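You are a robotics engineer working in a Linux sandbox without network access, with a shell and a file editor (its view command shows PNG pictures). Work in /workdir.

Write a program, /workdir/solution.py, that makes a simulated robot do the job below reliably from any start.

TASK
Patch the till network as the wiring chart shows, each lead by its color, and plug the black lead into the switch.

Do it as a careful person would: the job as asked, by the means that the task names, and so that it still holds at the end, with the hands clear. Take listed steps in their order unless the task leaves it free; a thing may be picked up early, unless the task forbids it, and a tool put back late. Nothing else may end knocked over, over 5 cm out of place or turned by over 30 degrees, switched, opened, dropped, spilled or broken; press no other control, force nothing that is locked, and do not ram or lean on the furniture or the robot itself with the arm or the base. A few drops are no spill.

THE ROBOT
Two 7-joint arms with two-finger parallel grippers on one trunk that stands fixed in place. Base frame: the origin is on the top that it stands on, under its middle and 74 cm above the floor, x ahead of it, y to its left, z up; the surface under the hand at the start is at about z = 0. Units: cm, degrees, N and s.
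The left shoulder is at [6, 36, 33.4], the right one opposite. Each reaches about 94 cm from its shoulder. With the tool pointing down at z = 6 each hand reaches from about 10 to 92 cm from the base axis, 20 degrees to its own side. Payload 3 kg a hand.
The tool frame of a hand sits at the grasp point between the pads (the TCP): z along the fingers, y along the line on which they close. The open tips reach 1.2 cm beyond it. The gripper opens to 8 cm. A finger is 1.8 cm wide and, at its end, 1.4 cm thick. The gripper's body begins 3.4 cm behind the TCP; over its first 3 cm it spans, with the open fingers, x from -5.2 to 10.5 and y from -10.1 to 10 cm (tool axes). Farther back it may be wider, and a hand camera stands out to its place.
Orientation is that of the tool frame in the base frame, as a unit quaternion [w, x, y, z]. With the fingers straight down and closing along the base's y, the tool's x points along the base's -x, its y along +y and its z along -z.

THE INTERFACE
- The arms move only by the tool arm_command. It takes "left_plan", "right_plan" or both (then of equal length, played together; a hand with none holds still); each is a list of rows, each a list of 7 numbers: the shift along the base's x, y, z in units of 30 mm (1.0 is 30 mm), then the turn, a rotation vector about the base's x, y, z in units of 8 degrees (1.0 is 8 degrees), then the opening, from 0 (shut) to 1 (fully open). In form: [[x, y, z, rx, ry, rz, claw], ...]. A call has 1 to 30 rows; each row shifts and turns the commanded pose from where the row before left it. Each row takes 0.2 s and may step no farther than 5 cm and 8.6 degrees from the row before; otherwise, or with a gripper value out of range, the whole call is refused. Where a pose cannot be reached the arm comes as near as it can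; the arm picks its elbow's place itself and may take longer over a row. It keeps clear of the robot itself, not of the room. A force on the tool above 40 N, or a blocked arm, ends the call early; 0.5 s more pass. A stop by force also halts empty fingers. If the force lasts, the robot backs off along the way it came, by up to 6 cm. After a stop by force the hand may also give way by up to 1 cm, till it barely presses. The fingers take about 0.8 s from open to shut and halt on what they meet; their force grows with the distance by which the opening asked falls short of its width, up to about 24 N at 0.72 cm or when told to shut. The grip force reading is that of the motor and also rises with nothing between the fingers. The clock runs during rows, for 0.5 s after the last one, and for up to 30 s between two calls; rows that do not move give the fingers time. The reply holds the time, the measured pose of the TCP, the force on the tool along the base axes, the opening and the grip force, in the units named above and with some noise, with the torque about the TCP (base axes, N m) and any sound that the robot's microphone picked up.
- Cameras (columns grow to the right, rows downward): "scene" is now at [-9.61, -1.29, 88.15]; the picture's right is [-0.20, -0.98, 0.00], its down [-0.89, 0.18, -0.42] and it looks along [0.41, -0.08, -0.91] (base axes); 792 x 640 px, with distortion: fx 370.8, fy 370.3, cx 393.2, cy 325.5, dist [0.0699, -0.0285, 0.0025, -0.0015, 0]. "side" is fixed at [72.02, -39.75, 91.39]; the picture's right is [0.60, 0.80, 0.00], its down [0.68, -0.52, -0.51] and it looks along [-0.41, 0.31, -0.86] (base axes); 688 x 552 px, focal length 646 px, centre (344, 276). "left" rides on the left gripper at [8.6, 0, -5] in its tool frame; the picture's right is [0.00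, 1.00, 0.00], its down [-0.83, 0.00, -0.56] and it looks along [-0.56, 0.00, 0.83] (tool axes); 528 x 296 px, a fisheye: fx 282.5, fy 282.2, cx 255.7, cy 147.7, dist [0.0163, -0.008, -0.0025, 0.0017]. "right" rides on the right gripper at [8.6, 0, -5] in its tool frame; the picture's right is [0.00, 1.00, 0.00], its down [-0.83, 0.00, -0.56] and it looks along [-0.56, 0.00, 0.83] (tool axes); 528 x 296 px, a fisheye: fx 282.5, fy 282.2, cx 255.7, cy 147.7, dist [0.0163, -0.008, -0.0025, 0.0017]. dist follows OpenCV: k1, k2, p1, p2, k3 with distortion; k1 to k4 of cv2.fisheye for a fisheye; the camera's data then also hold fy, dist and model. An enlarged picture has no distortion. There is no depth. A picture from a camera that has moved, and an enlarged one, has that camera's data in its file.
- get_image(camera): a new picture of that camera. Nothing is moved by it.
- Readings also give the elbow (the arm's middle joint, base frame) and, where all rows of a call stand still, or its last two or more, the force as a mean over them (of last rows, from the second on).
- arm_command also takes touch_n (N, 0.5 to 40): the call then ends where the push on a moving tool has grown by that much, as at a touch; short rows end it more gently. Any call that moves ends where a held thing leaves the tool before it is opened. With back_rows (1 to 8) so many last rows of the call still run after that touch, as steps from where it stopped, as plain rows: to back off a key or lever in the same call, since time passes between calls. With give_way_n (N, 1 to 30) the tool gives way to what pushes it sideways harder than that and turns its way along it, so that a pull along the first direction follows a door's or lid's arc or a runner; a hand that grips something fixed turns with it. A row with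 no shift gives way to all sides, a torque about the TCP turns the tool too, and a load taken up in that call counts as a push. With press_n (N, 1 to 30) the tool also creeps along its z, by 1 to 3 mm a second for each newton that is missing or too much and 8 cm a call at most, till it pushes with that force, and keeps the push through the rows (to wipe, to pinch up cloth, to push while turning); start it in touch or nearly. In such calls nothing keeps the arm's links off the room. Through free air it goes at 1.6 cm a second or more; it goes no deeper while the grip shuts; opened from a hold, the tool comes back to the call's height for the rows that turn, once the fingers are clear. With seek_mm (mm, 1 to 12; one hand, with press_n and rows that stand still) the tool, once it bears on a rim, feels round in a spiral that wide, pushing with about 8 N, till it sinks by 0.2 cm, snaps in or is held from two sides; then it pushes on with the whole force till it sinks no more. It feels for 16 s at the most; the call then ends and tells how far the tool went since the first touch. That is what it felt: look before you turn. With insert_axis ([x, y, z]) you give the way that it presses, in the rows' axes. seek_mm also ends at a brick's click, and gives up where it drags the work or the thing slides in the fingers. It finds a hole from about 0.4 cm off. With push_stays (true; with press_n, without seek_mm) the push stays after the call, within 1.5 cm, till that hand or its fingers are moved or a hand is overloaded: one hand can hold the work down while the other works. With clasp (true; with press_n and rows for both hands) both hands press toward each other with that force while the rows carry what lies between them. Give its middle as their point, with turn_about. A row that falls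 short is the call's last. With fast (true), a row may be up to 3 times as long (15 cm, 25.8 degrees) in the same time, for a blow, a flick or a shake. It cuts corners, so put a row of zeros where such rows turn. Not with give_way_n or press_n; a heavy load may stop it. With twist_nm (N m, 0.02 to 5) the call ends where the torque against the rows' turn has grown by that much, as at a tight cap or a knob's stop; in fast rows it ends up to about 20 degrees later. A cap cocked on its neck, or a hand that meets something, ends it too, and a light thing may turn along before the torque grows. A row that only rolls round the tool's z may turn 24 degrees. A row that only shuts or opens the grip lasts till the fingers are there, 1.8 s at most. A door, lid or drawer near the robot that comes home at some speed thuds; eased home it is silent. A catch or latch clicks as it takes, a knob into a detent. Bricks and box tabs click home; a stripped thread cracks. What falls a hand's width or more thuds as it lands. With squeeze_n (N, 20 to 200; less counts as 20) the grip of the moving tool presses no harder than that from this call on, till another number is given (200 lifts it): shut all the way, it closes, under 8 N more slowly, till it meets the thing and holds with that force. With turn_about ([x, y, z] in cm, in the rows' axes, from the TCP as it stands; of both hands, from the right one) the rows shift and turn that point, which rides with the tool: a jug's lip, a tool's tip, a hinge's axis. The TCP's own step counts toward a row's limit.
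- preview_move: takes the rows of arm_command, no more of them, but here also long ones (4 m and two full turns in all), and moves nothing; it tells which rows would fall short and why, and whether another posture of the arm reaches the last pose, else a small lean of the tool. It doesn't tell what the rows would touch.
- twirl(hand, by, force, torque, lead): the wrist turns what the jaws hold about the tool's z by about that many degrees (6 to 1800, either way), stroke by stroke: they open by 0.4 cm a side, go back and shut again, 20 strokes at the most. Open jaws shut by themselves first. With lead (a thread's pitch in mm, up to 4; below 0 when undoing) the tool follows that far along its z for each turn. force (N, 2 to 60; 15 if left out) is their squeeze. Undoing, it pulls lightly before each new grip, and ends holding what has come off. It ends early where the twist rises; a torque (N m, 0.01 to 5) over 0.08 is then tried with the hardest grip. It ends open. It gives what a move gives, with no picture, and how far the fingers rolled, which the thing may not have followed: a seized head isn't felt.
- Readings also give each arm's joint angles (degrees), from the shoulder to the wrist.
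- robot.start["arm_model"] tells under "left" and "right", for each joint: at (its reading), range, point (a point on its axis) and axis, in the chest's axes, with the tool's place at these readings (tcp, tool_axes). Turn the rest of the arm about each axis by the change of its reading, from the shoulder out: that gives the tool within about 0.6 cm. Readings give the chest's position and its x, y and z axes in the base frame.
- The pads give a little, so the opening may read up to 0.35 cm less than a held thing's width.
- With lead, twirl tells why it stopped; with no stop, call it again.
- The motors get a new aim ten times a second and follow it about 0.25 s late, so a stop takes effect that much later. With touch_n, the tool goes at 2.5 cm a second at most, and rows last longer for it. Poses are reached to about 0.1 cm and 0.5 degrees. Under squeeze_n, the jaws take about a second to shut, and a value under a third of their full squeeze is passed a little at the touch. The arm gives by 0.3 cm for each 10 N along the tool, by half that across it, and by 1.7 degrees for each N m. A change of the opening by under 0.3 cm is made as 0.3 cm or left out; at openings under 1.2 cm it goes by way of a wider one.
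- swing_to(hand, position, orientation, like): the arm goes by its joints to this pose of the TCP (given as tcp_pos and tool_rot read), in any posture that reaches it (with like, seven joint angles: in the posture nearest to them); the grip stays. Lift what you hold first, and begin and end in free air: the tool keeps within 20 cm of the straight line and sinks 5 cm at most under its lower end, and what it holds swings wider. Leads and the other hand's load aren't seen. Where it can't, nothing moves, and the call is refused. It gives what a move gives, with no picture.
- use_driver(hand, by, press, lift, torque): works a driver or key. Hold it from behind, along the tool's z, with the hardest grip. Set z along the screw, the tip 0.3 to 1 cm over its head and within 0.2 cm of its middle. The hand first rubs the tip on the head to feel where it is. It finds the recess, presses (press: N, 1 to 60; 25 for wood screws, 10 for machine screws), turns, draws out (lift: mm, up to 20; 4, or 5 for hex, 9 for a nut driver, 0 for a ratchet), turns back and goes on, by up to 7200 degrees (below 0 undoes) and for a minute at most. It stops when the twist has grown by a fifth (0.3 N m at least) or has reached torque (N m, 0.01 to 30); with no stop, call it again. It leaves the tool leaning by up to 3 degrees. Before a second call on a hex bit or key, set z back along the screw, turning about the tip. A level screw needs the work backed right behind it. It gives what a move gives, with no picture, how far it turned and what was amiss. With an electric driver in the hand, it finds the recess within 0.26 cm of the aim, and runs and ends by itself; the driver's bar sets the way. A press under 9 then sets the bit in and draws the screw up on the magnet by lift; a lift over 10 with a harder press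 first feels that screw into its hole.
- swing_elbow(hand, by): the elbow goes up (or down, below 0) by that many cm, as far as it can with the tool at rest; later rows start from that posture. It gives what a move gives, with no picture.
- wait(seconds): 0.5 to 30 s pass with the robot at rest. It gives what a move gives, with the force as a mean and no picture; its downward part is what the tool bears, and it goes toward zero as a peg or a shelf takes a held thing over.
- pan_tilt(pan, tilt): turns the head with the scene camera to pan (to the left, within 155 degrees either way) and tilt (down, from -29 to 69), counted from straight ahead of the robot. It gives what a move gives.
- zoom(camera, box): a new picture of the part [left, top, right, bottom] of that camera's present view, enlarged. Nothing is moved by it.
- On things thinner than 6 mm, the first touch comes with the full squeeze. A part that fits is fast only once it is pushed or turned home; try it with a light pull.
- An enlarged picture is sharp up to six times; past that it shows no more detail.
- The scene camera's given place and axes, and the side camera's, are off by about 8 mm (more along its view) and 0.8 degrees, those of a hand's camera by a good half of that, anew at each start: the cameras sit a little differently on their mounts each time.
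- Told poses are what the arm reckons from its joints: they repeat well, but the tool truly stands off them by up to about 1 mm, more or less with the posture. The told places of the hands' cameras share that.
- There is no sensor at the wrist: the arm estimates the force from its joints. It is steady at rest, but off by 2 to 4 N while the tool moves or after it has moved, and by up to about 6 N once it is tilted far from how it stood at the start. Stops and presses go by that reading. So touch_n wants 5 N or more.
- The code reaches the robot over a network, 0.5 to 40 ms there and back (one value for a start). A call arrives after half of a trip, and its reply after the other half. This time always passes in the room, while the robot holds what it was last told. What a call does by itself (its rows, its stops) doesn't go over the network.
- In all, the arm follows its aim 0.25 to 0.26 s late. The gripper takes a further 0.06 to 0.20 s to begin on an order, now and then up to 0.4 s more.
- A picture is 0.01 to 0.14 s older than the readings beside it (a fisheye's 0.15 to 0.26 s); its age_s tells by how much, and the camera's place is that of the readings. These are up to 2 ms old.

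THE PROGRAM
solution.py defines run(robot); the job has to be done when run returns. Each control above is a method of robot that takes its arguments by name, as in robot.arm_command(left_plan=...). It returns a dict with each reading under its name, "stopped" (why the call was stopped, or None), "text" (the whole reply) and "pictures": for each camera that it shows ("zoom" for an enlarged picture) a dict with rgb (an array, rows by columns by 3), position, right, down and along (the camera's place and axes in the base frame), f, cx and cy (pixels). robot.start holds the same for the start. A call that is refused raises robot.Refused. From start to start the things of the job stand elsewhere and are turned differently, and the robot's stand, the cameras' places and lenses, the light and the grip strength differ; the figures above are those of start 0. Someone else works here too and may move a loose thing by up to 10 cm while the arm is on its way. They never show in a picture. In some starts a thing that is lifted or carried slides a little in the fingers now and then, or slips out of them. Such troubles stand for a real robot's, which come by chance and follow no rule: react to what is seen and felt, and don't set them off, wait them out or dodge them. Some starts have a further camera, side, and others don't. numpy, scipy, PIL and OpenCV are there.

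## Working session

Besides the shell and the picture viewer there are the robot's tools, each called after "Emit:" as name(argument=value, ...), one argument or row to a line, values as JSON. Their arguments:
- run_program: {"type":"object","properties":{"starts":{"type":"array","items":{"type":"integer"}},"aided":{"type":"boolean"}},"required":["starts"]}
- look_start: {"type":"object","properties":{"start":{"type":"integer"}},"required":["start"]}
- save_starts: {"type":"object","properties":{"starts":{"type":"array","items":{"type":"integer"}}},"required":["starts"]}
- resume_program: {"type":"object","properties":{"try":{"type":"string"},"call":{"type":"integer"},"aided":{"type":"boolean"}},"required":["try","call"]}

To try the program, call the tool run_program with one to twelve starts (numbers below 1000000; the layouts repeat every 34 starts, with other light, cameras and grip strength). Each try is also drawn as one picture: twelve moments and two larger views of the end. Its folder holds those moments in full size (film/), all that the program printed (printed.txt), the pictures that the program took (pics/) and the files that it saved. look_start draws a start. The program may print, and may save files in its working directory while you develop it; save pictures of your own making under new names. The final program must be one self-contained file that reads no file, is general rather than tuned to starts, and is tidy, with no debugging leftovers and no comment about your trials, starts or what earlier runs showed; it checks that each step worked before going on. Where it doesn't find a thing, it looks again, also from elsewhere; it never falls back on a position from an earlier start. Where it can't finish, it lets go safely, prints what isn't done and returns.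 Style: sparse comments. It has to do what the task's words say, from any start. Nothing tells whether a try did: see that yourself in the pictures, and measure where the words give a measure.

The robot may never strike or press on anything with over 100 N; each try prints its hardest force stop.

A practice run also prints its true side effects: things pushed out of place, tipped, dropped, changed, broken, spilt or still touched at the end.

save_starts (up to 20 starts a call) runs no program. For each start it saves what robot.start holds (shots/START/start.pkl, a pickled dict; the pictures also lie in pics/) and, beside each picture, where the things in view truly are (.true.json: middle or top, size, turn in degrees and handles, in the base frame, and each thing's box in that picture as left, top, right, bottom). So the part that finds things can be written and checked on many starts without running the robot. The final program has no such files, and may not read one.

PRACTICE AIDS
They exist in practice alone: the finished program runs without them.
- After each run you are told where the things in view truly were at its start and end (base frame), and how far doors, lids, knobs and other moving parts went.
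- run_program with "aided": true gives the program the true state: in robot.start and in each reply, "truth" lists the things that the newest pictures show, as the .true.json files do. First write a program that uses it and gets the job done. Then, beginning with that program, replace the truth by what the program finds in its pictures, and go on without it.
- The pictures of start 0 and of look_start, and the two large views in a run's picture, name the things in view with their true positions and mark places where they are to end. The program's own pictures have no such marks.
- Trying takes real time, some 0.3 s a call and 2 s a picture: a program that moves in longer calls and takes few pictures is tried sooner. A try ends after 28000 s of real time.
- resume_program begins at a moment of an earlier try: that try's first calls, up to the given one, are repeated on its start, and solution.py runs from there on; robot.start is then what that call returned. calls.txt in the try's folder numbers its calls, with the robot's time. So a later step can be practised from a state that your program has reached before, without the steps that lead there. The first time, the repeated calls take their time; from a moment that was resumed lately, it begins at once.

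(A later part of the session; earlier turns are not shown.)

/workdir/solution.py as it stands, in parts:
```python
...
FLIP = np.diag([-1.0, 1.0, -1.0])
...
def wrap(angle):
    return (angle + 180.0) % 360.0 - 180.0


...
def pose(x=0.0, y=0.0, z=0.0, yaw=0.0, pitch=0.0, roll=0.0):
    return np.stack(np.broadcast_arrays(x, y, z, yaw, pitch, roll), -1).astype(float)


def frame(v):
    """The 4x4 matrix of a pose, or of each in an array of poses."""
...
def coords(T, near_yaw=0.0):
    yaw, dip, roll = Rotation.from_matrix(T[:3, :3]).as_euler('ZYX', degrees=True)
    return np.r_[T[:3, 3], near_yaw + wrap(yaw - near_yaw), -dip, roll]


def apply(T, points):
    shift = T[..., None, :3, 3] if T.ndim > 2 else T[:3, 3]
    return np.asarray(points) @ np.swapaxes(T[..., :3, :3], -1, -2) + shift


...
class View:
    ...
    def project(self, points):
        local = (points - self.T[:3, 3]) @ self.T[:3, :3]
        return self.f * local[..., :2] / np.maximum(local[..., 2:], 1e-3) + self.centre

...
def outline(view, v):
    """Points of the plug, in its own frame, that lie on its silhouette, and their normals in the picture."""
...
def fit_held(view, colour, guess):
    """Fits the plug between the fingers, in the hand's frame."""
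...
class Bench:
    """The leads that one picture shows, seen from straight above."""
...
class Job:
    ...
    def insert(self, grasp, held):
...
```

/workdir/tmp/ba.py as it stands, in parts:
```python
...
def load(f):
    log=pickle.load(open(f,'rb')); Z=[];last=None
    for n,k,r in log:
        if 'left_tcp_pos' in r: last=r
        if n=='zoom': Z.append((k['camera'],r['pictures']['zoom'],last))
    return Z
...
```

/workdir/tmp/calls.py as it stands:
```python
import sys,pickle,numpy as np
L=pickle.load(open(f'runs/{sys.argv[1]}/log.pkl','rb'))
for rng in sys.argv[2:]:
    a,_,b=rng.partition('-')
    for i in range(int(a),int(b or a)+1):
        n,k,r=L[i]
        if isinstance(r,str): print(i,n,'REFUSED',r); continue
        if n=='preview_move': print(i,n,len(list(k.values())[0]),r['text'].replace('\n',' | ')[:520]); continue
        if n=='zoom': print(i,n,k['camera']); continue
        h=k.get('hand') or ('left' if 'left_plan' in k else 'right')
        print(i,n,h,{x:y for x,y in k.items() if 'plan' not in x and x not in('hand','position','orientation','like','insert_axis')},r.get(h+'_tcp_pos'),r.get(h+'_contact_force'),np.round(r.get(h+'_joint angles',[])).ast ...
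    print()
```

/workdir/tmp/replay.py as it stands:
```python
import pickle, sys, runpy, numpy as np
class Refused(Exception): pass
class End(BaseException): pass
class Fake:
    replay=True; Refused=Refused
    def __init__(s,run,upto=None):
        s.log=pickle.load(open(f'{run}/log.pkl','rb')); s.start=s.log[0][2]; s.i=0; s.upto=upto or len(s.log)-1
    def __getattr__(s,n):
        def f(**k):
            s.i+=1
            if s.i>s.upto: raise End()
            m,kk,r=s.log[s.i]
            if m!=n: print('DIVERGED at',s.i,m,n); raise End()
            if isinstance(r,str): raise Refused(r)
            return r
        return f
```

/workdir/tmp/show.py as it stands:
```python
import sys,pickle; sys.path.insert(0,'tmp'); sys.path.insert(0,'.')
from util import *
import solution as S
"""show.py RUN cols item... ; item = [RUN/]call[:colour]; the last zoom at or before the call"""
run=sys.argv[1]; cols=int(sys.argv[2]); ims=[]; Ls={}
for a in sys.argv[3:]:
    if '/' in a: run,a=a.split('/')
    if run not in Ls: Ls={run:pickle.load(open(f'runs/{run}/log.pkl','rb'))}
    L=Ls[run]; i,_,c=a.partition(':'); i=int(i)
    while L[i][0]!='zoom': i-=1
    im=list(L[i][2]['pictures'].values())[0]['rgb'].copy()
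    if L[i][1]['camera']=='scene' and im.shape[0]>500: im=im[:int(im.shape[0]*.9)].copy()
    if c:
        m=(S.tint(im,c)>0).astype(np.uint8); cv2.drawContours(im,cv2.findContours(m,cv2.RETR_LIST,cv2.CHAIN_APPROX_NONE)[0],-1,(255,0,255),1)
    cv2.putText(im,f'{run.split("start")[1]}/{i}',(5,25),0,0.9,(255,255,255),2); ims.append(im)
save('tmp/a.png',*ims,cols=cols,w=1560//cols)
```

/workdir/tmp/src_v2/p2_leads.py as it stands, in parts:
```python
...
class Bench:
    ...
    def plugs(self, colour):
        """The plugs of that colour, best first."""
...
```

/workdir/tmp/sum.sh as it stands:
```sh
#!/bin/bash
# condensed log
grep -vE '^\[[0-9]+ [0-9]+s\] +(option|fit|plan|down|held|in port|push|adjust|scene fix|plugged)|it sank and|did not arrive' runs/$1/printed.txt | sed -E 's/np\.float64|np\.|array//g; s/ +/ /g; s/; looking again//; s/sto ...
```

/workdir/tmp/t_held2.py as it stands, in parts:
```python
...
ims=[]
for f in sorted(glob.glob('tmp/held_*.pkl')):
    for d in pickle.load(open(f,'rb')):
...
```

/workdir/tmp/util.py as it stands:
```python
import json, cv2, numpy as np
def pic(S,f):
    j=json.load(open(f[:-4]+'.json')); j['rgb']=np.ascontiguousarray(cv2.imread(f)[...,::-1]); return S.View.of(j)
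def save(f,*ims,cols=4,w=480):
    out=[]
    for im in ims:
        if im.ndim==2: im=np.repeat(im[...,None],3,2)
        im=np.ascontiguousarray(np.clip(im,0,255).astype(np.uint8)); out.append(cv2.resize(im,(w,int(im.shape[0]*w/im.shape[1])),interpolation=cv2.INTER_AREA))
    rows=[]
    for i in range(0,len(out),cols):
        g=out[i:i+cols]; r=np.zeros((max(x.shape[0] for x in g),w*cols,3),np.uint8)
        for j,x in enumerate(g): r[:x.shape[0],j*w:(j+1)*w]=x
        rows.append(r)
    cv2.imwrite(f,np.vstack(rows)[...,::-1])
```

View /workdir/tmp/a.png

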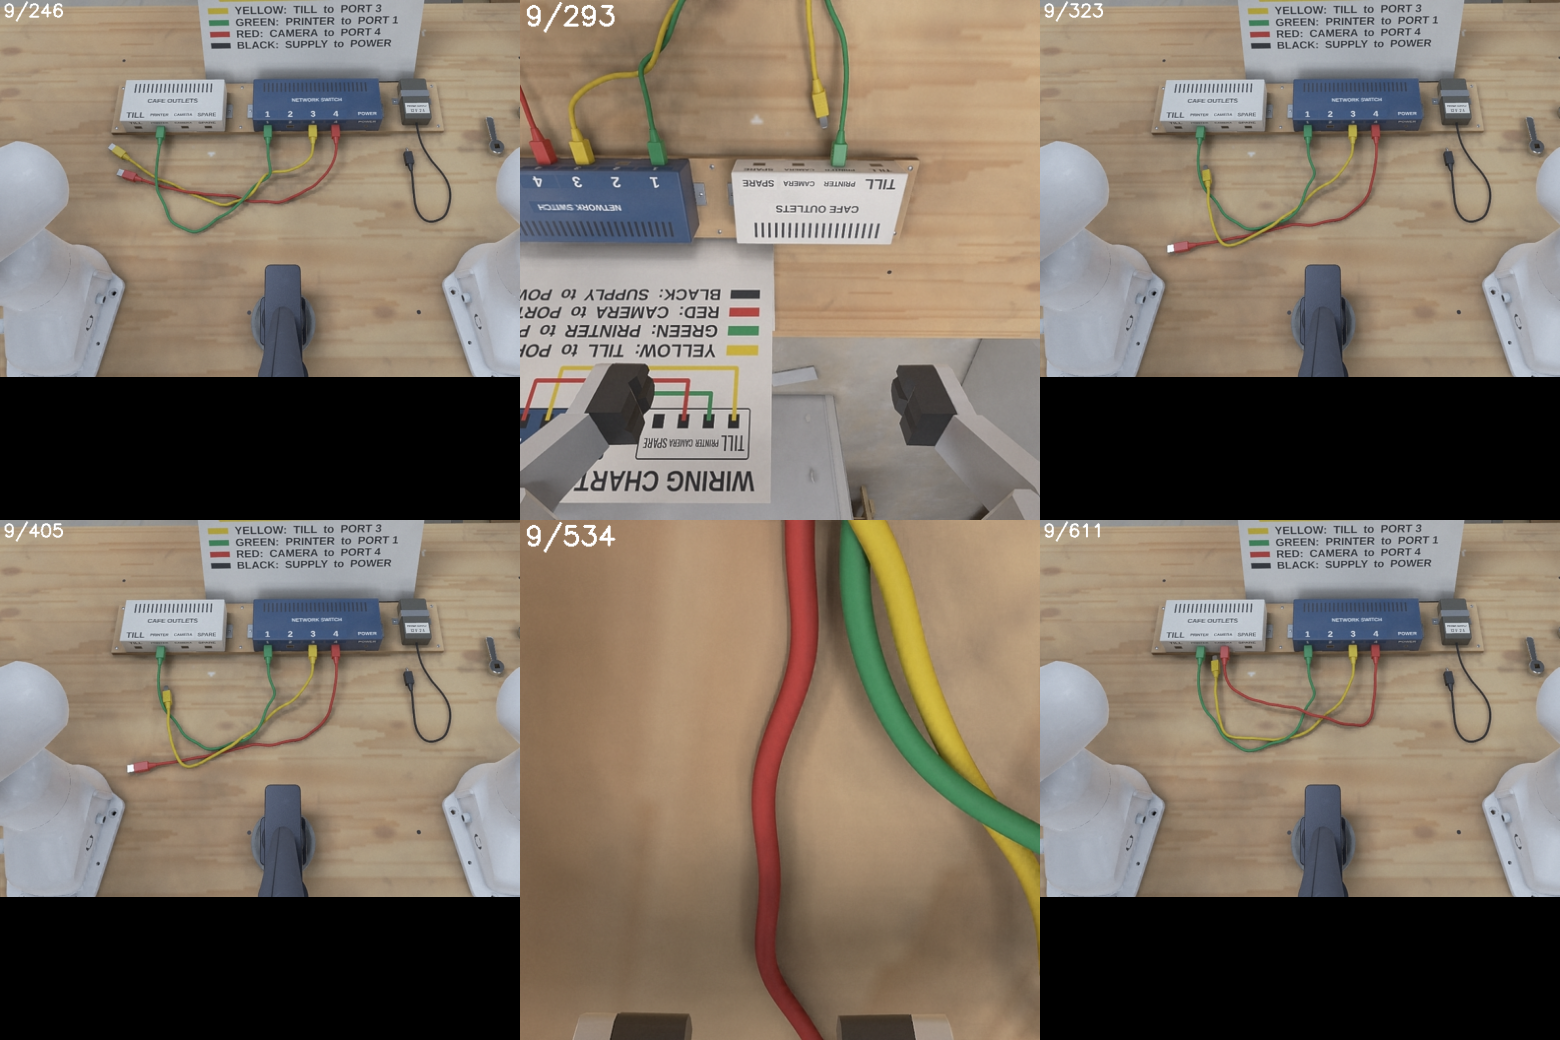

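```bash
cd /workdir && ls runs/017_start9; python tmp/calls.py 017_start9 306-321 | cut -c1-170; grep -B6 -A2 'width 0.0' runs/01[67]*/printed.txt | grep -E 'DO|plan|down|width' | cut -c1-170
```

```text
calls.txt
film
film.png
log.pkl
pics
printed.txt
solution.py
306 arm_command right {} [24.12, 19.54, 13.23] [-1.3, -0.7, 0.5] [69, 23, 3, 120, -2, 38, 64] None
307 zoom right
308 preview_move 4 every row is in reach
309 arm_command right {} [24.18, 19.35, 7.21] [-1.1, -0.2, 0.6] [68, 30, 3, 120, -3, 31, 63] None
310 zoom right
311 preview_move 3 every row is in reach
312 arm_command right {} [24.21, 19.4, 4.25] [-1.6, -1.5, -0.7] [68, 34, 4, 119, -4, 28, 61] None
313 arm_command right {'touch_n': 12} [24.12, 19.48, 1.26] [-2.6, -1.7, 2.6] [68, 38, 3, 117, -5, 25, 61] None
314 arm_command right {} [24.12, 19.48, 1.26] [-2.3, -1.6, 1.1] [68, 38, 3, 117, -5, 25, 61] None
315 arm_command right {} [24.13, 19.49, 6.5] [-2.4, -0.9, -0.8] [68, 31, 4, 119, -4, 30, 61] None
316 preview_move 12 every row is in reach
317 arm_command right {'touch_n': 15.0} [21.37, 15.48, 6.52] [0.0, -0.4, -0.7] [69, 26, 4, 129, -4, 25, 62] None
318 arm_command right {'touch_n': 12} [21.39, 15.49, 1.3] [-0.8, -0.9, -0.3] [71, 33, 2, 127, -3, 20, 62] None
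319 arm_command right {} [21.39, 15.49, 1.29] [-0.8, -1.0, -0.3] [71, 33, 2, 127, -3, 20, 62] None
320 arm_command right {} [21.41, 13.42, 33.01] [-1.7, 0.0, -1.2] [66, -5, 6, 125, 1, 60, 58] None
321 swing_to right {} [50.33, -23.81, 35.49] [-1.2, -1.3, -1.8] [15, -16, 0, 133, 0, 63, 29] None

runs/017_start9/printed.txt-[576 910s] DO yellow 0 cable right [-9.44 -7.8   1.26 11.5   0.    0.  ] False
runs/017_start9/printed.txt-[582 917s]    plan cable [-9.38 -8.12  1.26 11.5   0.    0.  ] 2.0 6.734
runs/017_start9/printed.txt-[585 919s]    plan cable [-9.41 -7.97  1.26 11.49  0.    0.  ] 2.0 6.646
runs/017_start9/printed.txt-[587 922s]    down [-0.   -0.02 -0.02 -0.18  0.11 -0.01] [-1.7 -1.7 -0.2]
runs/017_start9/printed.txt:[588 923s]    width 0.0
runs/017_start9/printed.txt-[593 932s] DO yellow 0 cable left [ -8.3   -7.52   1.42  10.   -12.     0.  ] False
runs/017_start9/printed.txt-[599 939s]    plan cable [ -8.24  -7.83   1.42  11.45 -12.     0.  ] 2.0 7.945
runs/017_start9/printed.txt-[602 941s]    plan cable [ -8.25  -7.78   1.42  12.9  -12.     0.  ] 2.0 7.814
runs/017_start9/printed.txt-[605 946s]    down [-0.12 -0.04 -0.02 -0.09 -0.32  0.35] [ 1.1 -3.4 -0.9]
runs/017_start9/printed.txt:[606 946s]    width 0.0
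runs/017_start9/printed.txt-[642 998s] DO yellow 0 cable right [ -7.81  -7.2    1.42 185.5  -12.     0.  ] False
runs/017_start9/printed.txt-[648 1006s]    plan cable [ -8.74  -7.67   1.42 184.92 -12.     0.  ] 2.0 10.812
runs/017_start9/printed.txt-[651 1008s]    plan cable [ -8.75  -7.63   1.42 183.48 -12.     0.  ] 2.0 10.461
runs/017_start9/printed.txt-[653 1011s]    down [-0.01  0.03  0.05  0.05  0.05  0.03] [-2.4 -0.9  0. ]
runs/017_start9/printed.txt:[654 1012s]    width 0.0
runs/017_start9/printed.txt-[659 1021s] DO yellow 0 cable right [-7.62 -7.07  1.26  4.62  0.    0.  ] False
runs/017_start9/printed.txt-[665 1030s]    plan cable [-7.59 -7.44  1.26  7.53  0.    0.  ] 2.0 6.188
runs/017_start9/printed.txt-[668 1032s]    plan cable [-7.61 -7.29  1.26 10.41  0.    0.  ] 2.0 6.075
runs/017_start9/printed.txt-[670 1035s]    down [-0.07  0.    0.01 -0.13 -0.24 -0.09] [-1.1 -1.5  2. ]
runs/017_start9/printed.txt:[671 1036s]    width 0.0
```

```bash
cd /workdir && tmp/sum.sh 017_start4 150 | grep -vE 'depth|width' | head -40; grep -n '40 N' runs/017_start24/printed.txt
```

```text
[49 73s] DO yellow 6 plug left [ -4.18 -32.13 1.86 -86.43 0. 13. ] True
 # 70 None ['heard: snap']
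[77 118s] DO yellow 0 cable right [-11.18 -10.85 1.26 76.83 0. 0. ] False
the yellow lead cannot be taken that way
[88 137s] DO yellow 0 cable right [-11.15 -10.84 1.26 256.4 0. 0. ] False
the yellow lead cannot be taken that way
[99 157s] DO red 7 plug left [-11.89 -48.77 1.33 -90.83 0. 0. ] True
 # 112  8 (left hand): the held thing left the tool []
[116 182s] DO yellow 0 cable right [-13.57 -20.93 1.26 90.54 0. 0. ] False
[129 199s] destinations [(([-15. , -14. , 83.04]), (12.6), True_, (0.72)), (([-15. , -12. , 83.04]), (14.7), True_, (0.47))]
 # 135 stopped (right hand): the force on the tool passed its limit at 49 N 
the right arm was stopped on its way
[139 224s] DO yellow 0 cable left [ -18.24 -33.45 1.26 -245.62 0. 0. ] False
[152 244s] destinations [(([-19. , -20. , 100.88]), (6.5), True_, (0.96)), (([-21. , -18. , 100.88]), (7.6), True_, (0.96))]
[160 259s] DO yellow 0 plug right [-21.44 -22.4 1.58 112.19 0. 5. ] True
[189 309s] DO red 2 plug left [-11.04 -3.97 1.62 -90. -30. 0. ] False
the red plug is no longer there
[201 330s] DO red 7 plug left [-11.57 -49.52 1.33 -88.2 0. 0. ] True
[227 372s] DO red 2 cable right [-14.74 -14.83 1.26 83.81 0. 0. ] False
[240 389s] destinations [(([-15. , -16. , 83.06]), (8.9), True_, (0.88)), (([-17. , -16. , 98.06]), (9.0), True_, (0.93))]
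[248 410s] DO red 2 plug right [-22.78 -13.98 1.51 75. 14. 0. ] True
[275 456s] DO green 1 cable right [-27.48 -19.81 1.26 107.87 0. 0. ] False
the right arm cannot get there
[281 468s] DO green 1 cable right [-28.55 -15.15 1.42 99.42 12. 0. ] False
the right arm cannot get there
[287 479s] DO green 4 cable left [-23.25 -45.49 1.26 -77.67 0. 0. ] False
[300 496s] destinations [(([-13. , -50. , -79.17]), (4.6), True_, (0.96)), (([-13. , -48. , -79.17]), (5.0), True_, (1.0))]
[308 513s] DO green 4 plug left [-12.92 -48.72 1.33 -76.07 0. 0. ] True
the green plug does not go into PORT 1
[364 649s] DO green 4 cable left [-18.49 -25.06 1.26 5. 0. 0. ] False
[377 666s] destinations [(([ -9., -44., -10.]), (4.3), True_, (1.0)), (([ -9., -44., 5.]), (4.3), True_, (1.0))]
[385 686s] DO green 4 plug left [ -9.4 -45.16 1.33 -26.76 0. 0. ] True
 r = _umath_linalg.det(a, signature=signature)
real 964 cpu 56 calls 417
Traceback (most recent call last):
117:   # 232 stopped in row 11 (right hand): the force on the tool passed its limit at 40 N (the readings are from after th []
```

```bash
cd /workdir && python tmp/calls.py 017_start4 130-138 275-281 | cut -c1-330; python tmp/calls.py 017_start24 229-235 | cut -c1-200; python tmp/show.py 017_start4 3 189 196 199
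```

```text
130 preview_move 19 every row is in reach
131 arm_command right {'touch_n': 15.0} [19.18, -10.06, 6.4] [1.2, 1.9, -1.7] [23, 2, 35, 174, -16, 5, -31] None
132 arm_command right {'touch_n': 12} [19.17, -10.09, 1.25] [1.9, 2.5, -1.7] [54, 20, -8, 161, -80, -3, 21] None
133 arm_command right {} [19.17, -10.08, 1.25] [0.8, 1.4, -1.6] [54, 20, -8, 161, -80, -3, 21] None
134 arm_command right {} [19.13, -10.18, 6.46] [0.5, 1.3, -1.2] [17, 2, 41, 174, -16, 5, -32] None
135 swing_to right {} [30.4, -14.39, 9.95] [-4.0, 17.5, -8.6] [10, -5, 32, 169, -10, 16, -31] stopped (right hand): the force on the tool passed its limit at 49 N (the readings are from after the stop); the commanded pose is now the measured on
136 arm_command right {} [30.39, -14.81, 33.26] [0.1, 1.1, -0.8] [22, -44, 17, 156, 12, 67, -52] None
137 swing_to right {} [42.3, -36.22, 35.49] [0.5, 1.1, -0.9] [0, -34, 0, 148, 0, 66, -21] None
138 swing_to right {} [35.7, -62.82, 38.0] [0.0, 0.8, -2.4] [-41, -28, -1, 140, -1, 68, 1] None

275 zoom scene
276 swing_to right {} [44.65, -19.26, 35.54] [0.8, 1.0, -0.2] [24, -23, 0, 139, 0, 64, -9] None
277 swing_to right {} [6.91, 8.28, 33.02] [-1.2, 0.0, -0.4] [86, -18, 2, 138, 1, 60, -20] None
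278 preview_move 6 right hand would fall short: row 4, 5, 6 (row 4: the arm would meet the robot's body; short by 1.0 cm and 0.0 degrees; another posture of the arm reaches the last pose)
279 swing_to right {} [44.72, -19.32, 35.56] [-0.5, 1.7, -1.8] [24, -23, 0, 139, 0, 64, -9] None
280 swing_to right {} [35.68, -62.81, 37.98] [0.8, 1.3, -0.5] [-41, -28, -1, 140, 0, 68, 0] None
281 zoom scene

229 arm_command right {} [13.69, 17.52, 6.43] [-0.9, -1.4, -1.6] [80, 25, 3, 136, 10, 8, -22] None
230 preview_move 12 every row is in reach
231 arm_command right {'touch_n': 15.0} [20.13, 7.73, 6.38] [-0.3, -0.7, -0.8] [58, 18, 14, 150, 13, 1, -36] None
232 arm_command right {'touch_n': 12} [20.09, 7.77, 1.48] [-0.9, -0.7, -0.5] [59, 28, 13, 147, 12, -6, -36] stopped in row 11 (right hand): the force on the tool passed its limit at 40 N (the readings
233 arm_command right {} [20.09, 7.76, 1.47] [-0.9, -0.9, -0.6] [59, 28, 13, 147, 12, -6, -36] None
234 arm_command right {} [20.08, 7.7, 33.02] [-0.5, -1.0, -0.7] [74, -15, -2, 136, -1, 59, -21] None
235 swing_to right {} [47.5, -24.85, 35.5] [-1.8, -1.0, 0.4] [15, -22, 0, 138, 0, 63, -11] None
```

View /workdir/tmp/a.png

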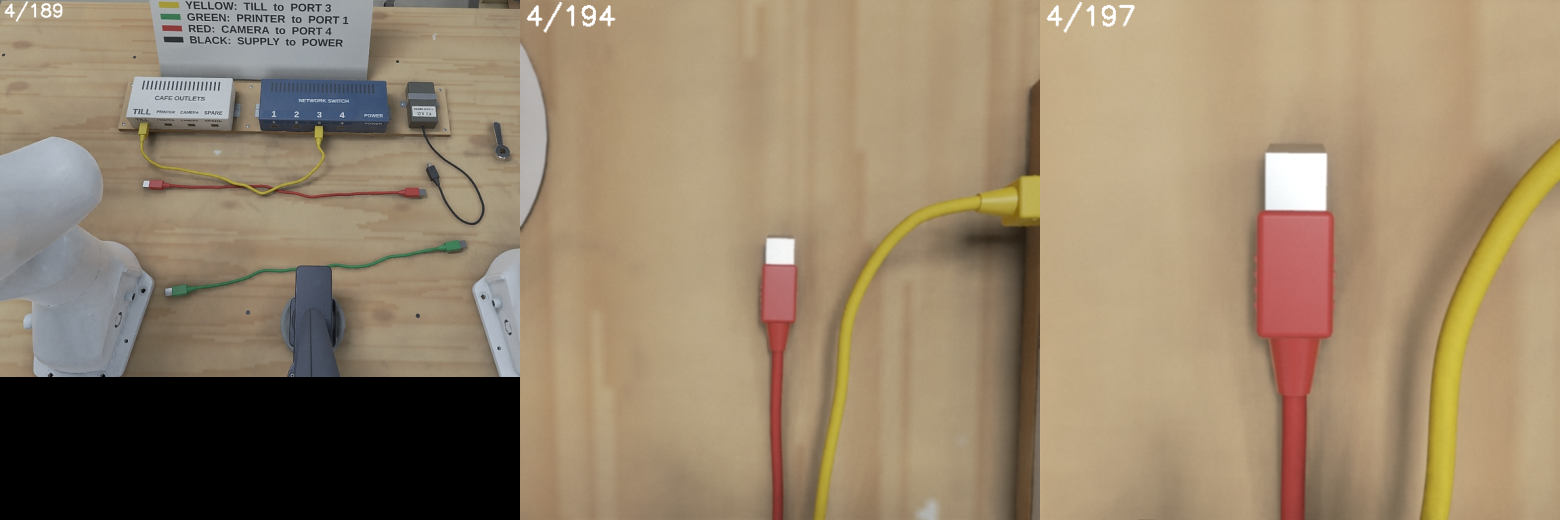

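```bash
cd /workdir && cat > tmp/t_j6.py <<'E'
import sys,pickle,glob; sys.path.insert(0,'.')
from solution import *
rows=[]
for f in sorted(glob.glob('runs/01[67]*/log.pkl')):
    L=pickle.load(open(f,'rb'))
    for i,(n,k,r) in enumerate(L):
        if n!='arm_command' or isinstance(r,str) or 'press_n' in k: continue
        h='left' if 'left_plan' in k else 'right'; p=np.array(r[h+'_tcp_pos']); q=r[h+'_joint angles']
        if p[2]>14: continue
        R=Rotation.from_quat(np.roll(r[h+'_tool_rot'],-1)).as_matrix()@FLIP; up=R[:,2]
        sh=np.array([6,36*(1 if h=='left' else -1),33.4]); fl=p+20.7*up-sh
        rad=fl-fl@up*up; w=fl-8.8*rad/norm(rad); span=norm(w)
        a=np.arctan2(w[2],norm(w[:2]))-np.arccos(np.clip((39.3**2+span**2-32.7**2)/(2*39.3*span),-1,1))-np.radians(12.1)
        d=np.r_[np.cos(a)*w[:2]/norm(w[:2]),np.sin(a)]
        rows.append((q[5],q[4],norm(r[h+'_contact_force']),np.degrees(np.arccos(-d@up)),np.degrees(np.arcsin(d@rad/norm(rad))),norm((p-sh)[:2]),p[2],f[5:16],i,bool(r['stopped'])))
pickle.dump(rows,open('tmp/j6.pkl','wb'))
A=np.array([r[:7] for r in rows])
for lo in range(-15,40,5):
    m=(A[:,0]>=lo)&(A[:,0]<lo+5)
    if m.any(): print(lo,m.sum(),'force',np.percentile(A[m,2],[50,90,100]),'model',np.percentile(A[m,4],[0,50,100]),'r',np.percentile(A[m,5],[0,50,100]),'stops',sum(r[9] for r,x in zip(rows,m) if x))
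E
python tmp/t_j6.py; cat > tmp/t_miss.py <<'E'
import sys, importlib.util, io, contextlib; sys.path.insert(0,'tmp')
from replay import *
from util import *
run,call=sys.argv[1],int(sys.argv[2])
sp=importlib.util.spec_from_file_location('S',f'runs/{run}/solution.py'); S=importlib.util.module_from_spec(sp); sys.modules['S']=S; sp.loader.exec_module(S)
B=[]; I=S.Bench.__init__
def init(s,*a): I(s,*a); B.append((s,a))
S.Bench.__init__=init
try:
    with contextlib.redirect_stdout(io.StringIO()): S.run(Fake('runs/'+run,call))
except End: pass
b,a=B[-1]; print({c:[(p.pose,len(p.cable)) for p in ps] for c,ps in b.plugs.items()})
save('tmp/a.png',a[0].rgb,np.stack([b.masks[c] for c in ('red','green','yellow')],-1)*255+b.masks['black'][...,None]*100,cols=2,w=500)
E
python tmp/t_miss.py 017_start4 198
```

```text
-15 9 force [2.23 4.75 5.57] model [-13.5  -11.68  -9.79] r [26.4  34.94 39.74] stops 0
-10 37 force [ 1.68  5.19 12.86] model [-15.3   -6.4   -5.07] r [29.57 30.93 51.16] stops 6
-5 75 force [1.87 3.11 5.86] model [-25.2   -2.62  -0.2 ] r [26.48 33.28 41.8 ] stops 2
0 167 force [1.79 3.3  8.42] model [-26.84   1.85   4.9 ] r [26.5  37.71 57.49] stops 2
5 278 force [ 1.77  3.27 14.04] model [-16.61   6.47   9.94] r [26.48 38.2  62.47] stops 4
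10 380 force [1.77 3.03 7.54] model [-18.37  12.04  15.14] r [23.68 41.76 64.92] stops 8
15 438 force [ 1.73  3.42 14.67] model [-4.38 16.26 19.98] r [21.88 44.19 67.16] stops 2
20 427 force [ 1.96  3.4  12.47] model [-9.26 21.6  25.02] r [22.7 48.6 66.7] stops 4
25 366 force [ 1.85  3.41 11.37] model [-8.32 26.18 29.93] r [22.49 54.58 68.27] stops 7
30 298 force [ 1.9   3.37 20.75] model [-17.33  31.01  34.84] r [22.82 58.27 69.81] stops 2
35 198 force [1.87 3.18 7.03] model [ 3.88 36.08 39.89] r [20.66 63.55 73.69] stops 5
{'yellow': [], 'green': [], 'red': [], 'black': []}
```

View /workdir/tmp/a.png

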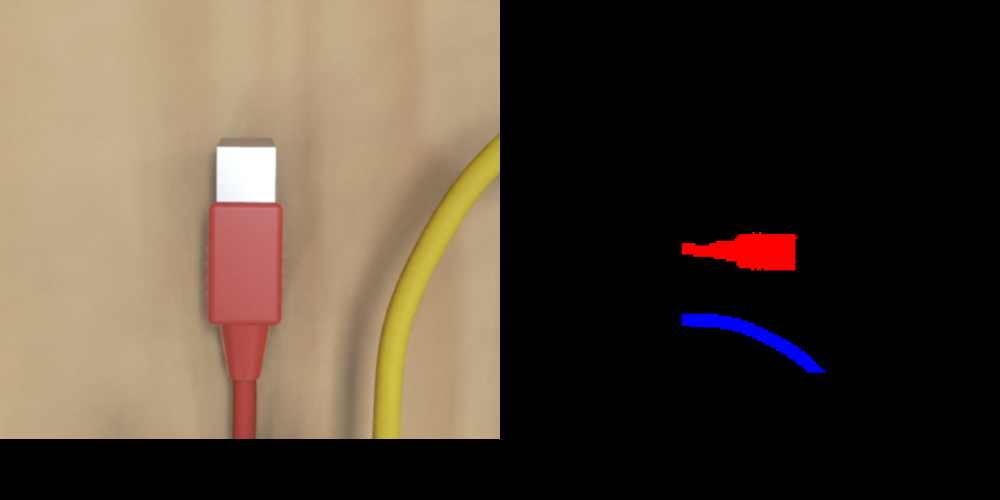

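```bash
cd /workdir && python - <<'E'
import pickle,numpy as np
for r in pickle.load(open('tmp/j6.pkl','rb')):
    if r[0]<-2 and r[9]:
        L=pickle.load(open(f"runs/{r[7].strip('/').split('/')[0]}/log.pkl",'rb')) if False else None
        print(np.round(r[:7],1),r[7:9])
E
grep -B8 -A3 '# 232' runs/017_start24/printed.txt | cut -c1-220 | grep -v option; python - <<'E'
import pickle,numpy as np
L=pickle.load(open('/workdir/runs/017_start24/log.pkl','rb'))
print(L[232][2]['text'][:900]); print(np.round(L[232][1]['right_plan'],2)[:, :3].tolist())
print([ (j['range']) for j in L[0][2]['arm_model']['right']['joints']] if 'joints' in L[0][2]['arm_model']['right'] else L[0][2]['arm_model']['right'])
E
```

```text
[-5.3 -2.1  2.2  8.6 -5.1 51.2  6.5] ('017_start18', 368)
[-5.9 12.2  1.2  7.8 -5.9 46.   1.5] ('017_start24', 232)
[ -9.4 -25.5   4.6  10.2  -9.5  30.1   3. ] ('017_start29', 422)
[ -3.3 -99.8   1.4   9.7  -9.7  26.6   5.5] ('017_start8/', 102)
[ -9.  -63.3   1.   12.6  -8.9  32.9   6.6] ('017_start8/', 332)
[ -5.8 -25.    8.3   6.6  -6.   30.    5. ] ('017_start9/', 638)
[ -6.3 -24.8   3.8   7.1  -6.4  30.    4.7] ('017_start9/', 639)
[212 333s] plugged {0, 2, 4, 6, 7} home {0, 2, 4, 6, 7}
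[216 340s] DO green 1 cable right [-25.87  -9.2    1.42  95.66  12.     0.  ] False
[222 348s]    plan cable [-25.75  -9.19   1.42  94.23  12.     0.  ] 2.0 8.417
[225 350s]    plan cable [-25.78  -9.19   1.42  94.23  12.     0.  ] 2.0 8.37
[227 353s]    down [-0.06 -0.03  0.08 -0.1   0.02  0.06] [-1.7 -2.3 -0.1]
[228 354s]    width 0.42
[229 356s] destinations [(array([-19.  , -10.  ,  85.91]), np.float64(5.4), np.True_, np.float64(0.91)), (array([-21.  , -12.  , 100.91]), np.float64(5.4), np.True_, np.float64(1.0))]
   # 232 stopped in row 11 (right hand): the force on the tool passed its limit at 40 N (the readings are from after th []
[233 366s] plugged {0, 2, 4, 6, 7} home {0, 2, 4, 6, 7}
[237 374s] DO green 1 plug right [-24.15  -6.98   1.51  74.29  14.     0.  ] True
time_s: 365.3
left_tcp_pos: [35.77, 62.79, 37.99]
left_tool_rot: [0.002, -0.356, 0.935, 0.001]
left_contact_force: [1.6, 0.1, -0.1]
left_torque: [-0.04, 0.22, -0.02]
left_gripper_width: 2.64
left_grasp_force: 0.0
left_joint angles: [-40.5, -28.1, -1.3, 139.7, -0.7, 68.1, 0.3]
left_elbow: [0.09, 31.21, 65.19]
right_tcp_pos: [20.09, 7.77, 1.48]
right_tool_rot: [-0.071, 0.729, -0.677, -0.077]
right_contact_force: [-0.9, -0.7, -0.5]
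right_torque: [0.03, -0.2, 0.18]
right_gripper_width: 0.42
right_grasp_force: 27.5
right_joint angles: [59.0, 28.0, 13.2, 147.4, 12.2, -5.9, -36.3]
right_elbow: [15.7, -16.2, 57.49]
right joints allow a turn about the tool's z of: [210.0, -240.0]
chest position: [0.01, 0.01, 33.4]
chest axes: [[1.0, 0.0, 0.0], [0.0, 1.0, 0.0], [0.0, 0.0, 1.0]]
head pan, tilt: [0.1, 62.0]
stops so far: 1, the hardest at 40 N
stopped in row 11 (right hand): the force on the tool pa
[[0.0, 0.0, -0.15], [0.0, 0.0, -0.15], [0.0, 0.0, -0.15], [0.0, 0.0, -0.15], [0.0, 0.0, -0.15], [0.0, 0.0, -0.15], [0.0, 0.0, -0.15], [0.0, 0.0, -0.16], [0.0, 0.0, -0.16], [0.0, 0.0, -0.16], [0.0, 0.0, -0.16]]
{'at': [5.7, -14.99, 5.96, 133.64, 1.69, 61.2, 10.58], 'range': [[-164.0, 164.0], [-99.0, 99.0], [-164.0, 164.0], [6.0, 174.0], [-164.0, 164.0], [-33.0, 179.0], [-209.0, 119.0]], 'point': [[6.0, -36.0, 0.0], [6.0, -36.0, 0.0], [-2.13, -36.81, 30.53], [5.67, -35.17, 32.65], [42.62, -27.99, 21.43], [42.62, -27.99, 21.43], [51.28, -26.38, 10.74]], 'axis': [[0.0, 0.0, 1.0], [-0.0993, 0.9951, 0.0], [-0.2574, -0.0257, 0.966], [-0.1985, 0.9797, -0.0268], [0.862, 0.1615, -0.4805], [-0.1846, 0.9828, -0.0009], [0.0016, -0.0007, -1.0]], 'slides': [False, False, False, False, False, False, False], 'tcp': [51.3, -26.38, 0.74], 'tool_axes': [[-1.0, -0.0011, -0.0016], [-0.0011, 1.0, -0.0007], [0.0016, -0.0007, -1.0]]}
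```

```bash
cd /workdir && cat > tmp/t_held3.py <<'E'
import sys,pickle,glob; sys.path.insert(0,'.'); sys.path.insert(0,'tmp')
from solution import *
from util import *
import solution as S, time
E=[]; ims=[]; t0=time.time()
for f in sorted(glob.glob('tmp/held_*.pkl')):
    if 'start29' in f: continue
    last=None
    for d in pickle.load(open(f,'rb')):
        guess=d['guess'].copy()
        if last is not None and d['call']-last[0]<12: guess=last[1]
        v=View(d['rgb'],d['f'],d['centre'],d['T']); h,m=fit_held(v,d['colour'],guess); last=(d['call'],h)
        p=frame(d['at'])@frame(h); t=np.r_[d['truth'],0]
        if abs(wrap(coords(p)[3]-t[3]))>45: continue
        e=coords(inv(frame(t))@p@frame(pose(1.3)))-pose(1.3); E.append(np.r_[e[:5],m])
        if norm(e[1:3])>0.22 or abs(e[0])>0.5:
            print(d['run'],d['call'],d['colour'].ljust(6),h,round(m,2),'tip err',e[:5])
            im=v.rgb.copy()
            for q,c in ((h,(255,0,255)),(coords(inv(frame(d['at']))@frame(t)),(0,255,255))):
                for x in v.project(apply(frame(q),outline(v,q)[0])): cv2.circle(im,tuple(int(a) for a in x),2,c,-1)
            cv2.putText(im,f"{d['run'][2:]}/{d['call']}",(5,25),0,0.9,(255,255,255),2); ims.append(im)
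E=np.array(E); print(len(E),np.abs(E).mean(0),time.time()-t0)
save('tmp/a.png',*ims[:10],cols=5,w=310)
E
python tmp/t_held3.py
```

```text
016_start0 280 black  [ 1.64 -0.08 -0.09 -0.2  21.06  0.28] 1.0 tip err [ 0.15 -0.06  0.63  0.43 11.35]
016_start11 171 yellow [ 1.76 -0.12 -0.56  1.37 12.04  0.87] 0.99 tip err [-0.15 -0.04  0.29  2.01 11.96]
016_start27 262 red    [ 1.54 -0.17 -0.7  -1.06 -6.47 -1.99] 0.96 tip err [-0.02 -0.24  0.09 -0.79  4.69]
016_start27 310 yellow [ 1.63  0.26 -1.05  0.27  1.11  1.71] 0.97 tip err [-0.1   0.23  0.06 -0.15  1.12]
016_start27 535 yellow [ 1.54  0.07 -0.78  0.1  -3.9   0.56] 0.96 tip err [0.04 0.08 0.29 0.58 3.16]
017_start10 62 red    [ 1.45 -0.11 -0.97  0.16 -6.26  1.12] 0.96 tip err [-0.16 -0.07  0.3  -0.52  3.29]
017_start10 299 black  [ 1.49 -0.1  -0.66 -0.91  4.54 -0.15] 1.0 tip err [ 0.07 -0.06  0.3  -0.32  4.57]
017_start18 57 yellow [ 1.69  0.17 -0.49  0.16 16.21  0.46] 1.0 tip err [0.06 0.26 0.22 0.7  6.15]
017_start2 272 black  [ 1.62 -0.11 -0.51 -0.49  8.22  1.15] 0.92 tip err [ 0.19  0.3   0.02  0.34 -1.94]
017_start2 276 black  [ 1.62 -0.08 -0.5  -0.35  8.62  1.3 ] 1.0 tip err [-0.05  0.34  0.02  0.08 -1.64]
017_start24 57 red    [ 1.63  0.24 -0.54 -0.25  7.04  0.05] 0.97 tip err [-0.17  0.22 -0.11 -0.71 -2.96]
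017_start27 97 yellow [ 1.6   0.01 -0.43  0.59 17.64  2.34] 1.0 tip err [0.04 0.07 0.32 0.31 2.01]
017_start27 253 red    [ 1.59  0.18 -1.16 -0.48  1.53 -0.68] 1.0 tip err [-0.01  0.23 -0.06 -0.5   1.44]
017_start27 284 green  [ 1.89  0.24 -0.67  0.06 10.81 -1.07] 0.91 tip err [ 0.09  0.26  0.13  0.47 10.97]
017_start3 57 yellow [ 1.64  0.22 -0.81  0.32 -0.31  0.3 ] 0.97 tip err [ 0.17  0.32 -0.11  0.3  -0.43]
017_start4 215 red    [ 1.63  0.08 -0.54  0.2   3.73  0.2 ] 0.84 tip err [0.16 0.   0.26 0.17 3.73]
017_start4 322 green  [ 1.61  0.05 -0.7   0.08  8.87  0.1 ] 0.87 tip err [  0.38  -1.18   0.05 -27.1    8.78]
017_start8 57 red    [ 1.58  0.16 -0.7  -0.42 -1.4   0.73] 0.96 tip err [ 0.01  0.21 -0.09 -0.32 -1.48]
017_start8 220 green  [ 1.64 -0.01 -0.6  -1.23  7.93  0.65] 0.95 tip err [-0.12 -0.01 -0.22 -0.68 -1.87]
017_start8 285 yellow [ 1.61  0.15 -0.49  0.19 11.13  0.48] 0.99 tip err [-0.21  0.16  0.16 -0.18  1.26]
181 [0.09 0.09 0.06 0.64 1.55 0.94] 39.10888910293579
```

View /workdir/tmp/a.png

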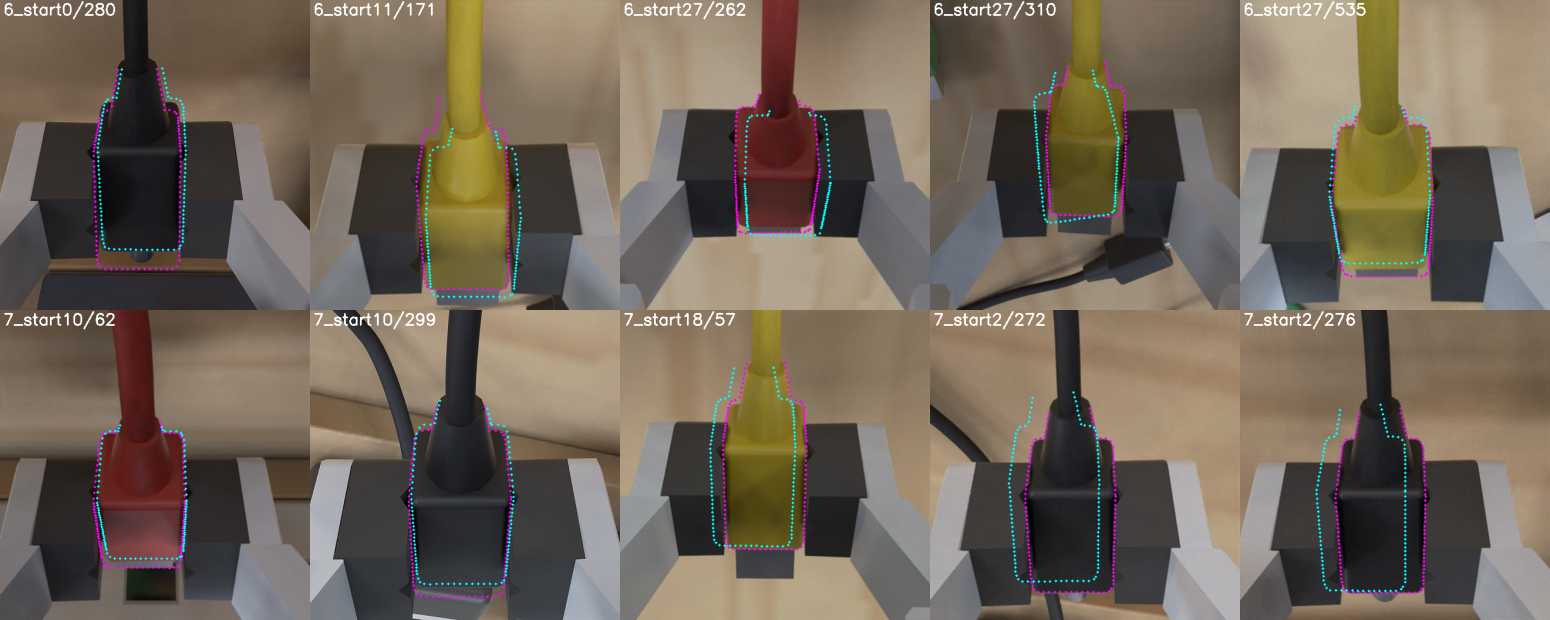

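```bash
cd /workdir && for r in 020 022; do echo "=== $r"; awk '/^def run\(robot\):/{n++} n==3' runs/${r}_start4/solution.py | sed -n '1,/^import pickle/p' | head -44 | cut -c1-200; cut -c1-190 runs/${r}_start4/printed.txt | head -24; done
```

```text
=== 020
def run(robot):
    job = restored(robot)
    arm = job.arms[0]
    place = pose(-12.45, -50.6, 0.7, -76)
    def look(place):
        over = pose(*apply(frame(place), [-3.5, 0, 0])[:2], 7.3, place[3])
        if arm.goal[2] > 20: arm.travel(over, 2.0)
        else: arm.go(np.r_[arm.aim[:2], 7.3, arm.aim[3:]], over, rest=2, opening=2.0)
        view = arm.look(CLOSE)
        bench = Bench(view.above_fingers(), (place[0] - 11, place[0] + 11), (place[1] - 11, place[1] + 11), 0.1, set())
        seen = min(bench.plugs['green'], key=lambda p: norm(p.pose[:2] - place[:2]))
        place, match = fit_plug(view, 'green', seen.pose, [1, 1, 0.08, 15, 3, 4])
        DBG('fit', place, match, TRUTH(job, 'green'))
        return place, seen.cable
    for shift in (0.8, -0.8, -0.8, 0.5, 1.1):
        place, cable = look(place)
        hand = pose(*cable[5], 1.2 + 0.25, bearing(cable[2] - cable[6]))
        side = pose(*(shift * heading(hand[3] + 90)))
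        arm.go(backed(hand, 2), opening=0.0, rest=2)
        aim = hand + np.r_[(arm.aim - arm.at)[:3], 0, 0, 0]
        DBG('down', arm.move(aim, step=0.4, touch_n=18, rest=2), arm.at - hand, arm.force)
        DBG('roll', shift, arm.move(aim + side, step=0.15, touch_n=18, rest=2), arm.at - hand, arm.force, side)
        arm.look(HELD)
        arm.move(backed(arm.aim, 1), step=0.5)
    look(place)


import pickle as _pickle, time as _time
[6 521s] fit [-12.44 -50.68   0.44 -76.2   10.27  -0.27] 0.954 [('green', array([-32.55,  -6.  ,   0.79,  29.14,  -1.  ])), ('green', array([ -13.35,  -49.6 ,    0.79, -164.86,    0.  ]))]
[8 525s] down None [ 0.01 -0.    0.21 -0.12  0.09  0.07] [-2.02  6.3  16.5 ]
[9 527s] roll 0.8 None [ 0.76  0.17  0.24 -0.12  0.25  0.04] [0.1 0.6 3.7] [0.75 0.27 0.   0.   0.   0.  ]
[13 530s] fit [-10.78 -50.18   0.46 -65.1   11.56   0.08] 0.907 [('green', array([-32.57,  -5.98,   0.79,  32.14,   0.  ])), ('green', array([ -11.82,  -49.29,    0.79, -155.86,    0.  ]))]
[15 533s] down None [-0.02 -0.02  0.26 -0.06 -0.    0.  ] [0.1 0.8 3.6]
[16 535s] roll -0.8 None [-0.58 -0.39  0.24  0.04  0.2   0.12] [3.1  1.91 5.1 ] [-0.7  -0.39  0.    0.    0.    0.  ]
[20 538s] fit [-11.67 -50.65   0.54 -66.27  10.36  -0.49] 0.963 [('green', array([-32.56,  -6.19,   0.79,  31.14,   0.  ])), ('green', array([ -12.62,  -49.78,    0.79, -156.86,    0.  ]))]
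[22 542s] down None [ 0.04 -0.08  0.26  0.13  0.13  0.22] [2.2  0.71 7.  ]
[23 544s] roll -0.8 None [-0.59 -0.41  0.26  0.29  0.13  0.22] [4.19 2.71 6.  ] [-0.72 -0.35  0.    0.    0.    0.  ]
[27 546s] fit [-12.53 -51.04   0.62 -66.67   8.71  -1.33] 0.954 [('green', array([-32.46,  -6.29,   0.79,  31.14,   0.  ])), ('green', array([ -13.42,  -50.27,    0.79, -157.86,    0.  ]))]
   # 29 stopped in row 8 (left hand): the force on the tool changed by as much as was asked []
[29 550s] down stopped in row 8 (left hand): the force on the tool changed by as much as was asked; the commanded pose now lies on the row's line, as far along as the tool got [ 0.05 -0.03  
[30 552s] roll 0.5 None [ 0.24 -0.02  0.24 -0.16  0.18 -0.29] [-2.6  -1.11  9.5 ] [0.45 0.22 0.   0.   0.   0.  ]
[34 554s] fit [-12.15 -50.93   0.58 -69.58   4.2    1.51] 0.917 [('green', array([-32.47,  -6.28,   0.79,  32.14,   0.  ])), ('green', array([ -13.13,  -50.15,    0.79, -159.86,    0.  ]))]
   # 36 stopped in row 6 (left hand): the force on the tool changed by as much as was asked []
[36 558s] down stopped in row 6 (left hand): the force on the tool changed by as much as was asked; the commanded pose now lies on the row's line, as far along as the tool got [ 0.04 -0.1   
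[37 560s] roll 1.1 None [ 0.88  0.33  0.24 -0.04  0.22 -0.13] [-4.4  -1.71  7.5 ] [0.99 0.48 0.   0.   0.   0.  ]
[41 563s] fit [-11.24 -50.41   0.59 -69.66   3.4    1.77] 0.872 [('green', array([-32.46,  -6.29,   0.79,  31.14,   0.  ])), ('green', array([ -12.13,  -49.65,    0.79, -159.86,    0.  ]))]
real 65 cpu 2 calls 42
=== 022
def run(robot):
    job = restored(robot)
    arm = job.arms[0]
    place = pose(-12.45, -50.6, 0.7, -76)
    def look(place):
        over = pose(*apply(frame(place), [-3.5, 0, 0])[:2], 14, place[3])
        if arm.goal[2] > 28: arm.travel(over, 2.0)
        else: arm.go(np.r_[arm.aim[:2], 14, arm.aim[3:]], over, rest=2, opening=2.0)
        view = arm.look(DOWN)
        bench = Bench(view.above_fingers(), (place[0] - 13, place[0] + 13), (place[1] - 13, place[1] + 15), 0.1, set())
        seen = min(bench.plugs['green'], key=lambda p: norm(p.pose[:2] - place[:2]))
        place, match = fit_plug(view, 'green', seen.pose, [1, 1, 0.08, 15, 3, 4])
        DBG('fit', place, match, len(seen.cable), [t[1] for t in TRUTH(job, 'green')])
        return place, seen.cable
    for n, height, roll in ((8, 15, 20), (8, 15, -20), (8, 25, 20), (8, 25, -20), (14, 25, 20), (14, 25, -20), (5, 25, 20), (5, 25, -20)):
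        place, cable = look(place)
        n = min(n, len(cable) - 3)
        hand = job.stand(np.array([[*cable[n], 0.3]]), np.array([bearing(cable[n - 2] - cable[n + 2])]), 0, 0, 2.0, 0.06)[0]
        down = pose(-15, -42, 2.3, -80, 0, roll)
        arm.go(backed(hand, 2), opening=2.0, rest=2)
        aim = hand + np.r_[(arm.aim - arm.at)[:3], 0, 0, 0]
        arm.move(aim, step=0.5, touch_n=12)
        arm.move(opening=0.0)
        DBG('width', arm.reading('gripper_width'), n, height, roll)
        arm.move(hand + pose(z=3), pose(-15, -38, height, -80), step=2.5, rest=2)
        arm.move(down + pose(0, -2, 3), down, step=2.5, rest=1)
        arm.move(opening=3.5)
        arm.move(backed(arm.aim, 3), step=1.5)
        place = pose(-14, -50, 0.7, -80)
    look(place)


import pickle as _pickle, time as _time
[6 521s] fit [-12.55 -50.36   0.53 -77.38   0.81   0.64] 0.741 20 [array([-32.55,  -6.  ,   0.79,  29.14,  -1.  ]), array([ -13.35,  -49.6 ,    0.79, -164.86,    0.  ])]
[9 525s] width 0.36 8 15 20
[15 535s] fit [-13.85 -49.6    0.45 -87.49   4.14  -0.65] 0.793 19 [array([-33.31,  -5.62,   0.79,  39.14,  -1.  ]), array([ -14.57,  -48.55,    0.79, -179.86,    0.  ])]
[18 539s] width 0.36 8 15 -20
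[24 548s] fit [-14.22 -49.8    0.44 -86.51   4.73   0.13] 0.786 19 [array([-33.41,  -5.62,   0.79,  39.14,  -1.  ]), array([ -14.87,  -48.76,    0.79, -178.86,    0.  ])]
[27 552s] width 0.36 8 25 20
[33 562s] fit [-14.19 -49.71   0.51 -93.     1.98   4.72] 0.5 19 [array([-31.67,  -7.37,   0.79,  60.14,  -1.  ]), array([ -14.86,  -48.89,    0.79, -166.86,    0.  ])]
[36 566s] width 0.36 8 25 -20
[42 576s] fit [-14.44 -49.73   0.45 -91.44   4.72   0.46] 0.759 19 [array([-31.16,  -6.78,   0.79,  58.14,  -1.  ]), array([ -15.07,  -48.66,    0.79, -178.86,    0.  ])]
[45 580s] width 0.36 14 25 20
[51 590s] fit [-12.94 -52.75   0.45 -86.81   4.79  -0.17] 0.761 25 [array([-29.16,  -7.75,   0.79,  46.14,  -1.  ]), array([ -13.65,  -51.77,    0.79, -167.86,    0.  ])]
[54 594s] width 0.36 14 25 -20
[60 604s] fit [-13.54 -52.99   0.67 -88.08  -1.02   2.58] 0.972 26 [array([-27.8 ,  -8.02,   0.69, -62.86,   1.  ]), array([-13.67, -51.65,   0.69,  91.14,   0.  ])]
[63 609s] width 0.41 5 25 20
[69 619s] fit [-13.52 -48.05   0.58 -85.66  -1.37   1.28] 0.964 16 [array([-30.24,  -6.46,   0.79, -26.86,   2.  ]), array([-13.72, -46.65,   0.69,  94.14,   0.  ])]
[72 624s] width 0.36 5 25 -20
[78 634s] fit [-14.25 -48.32   0.64 -86.72  -0.91   0.59] 0.938 16 [array([-31.57,  -6.42,   0.79, -32.86,   3.  ]), array([-14.41, -46.95,   0.69,  93.14,   0.  ])]
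real 152 cpu 3 calls 79
```

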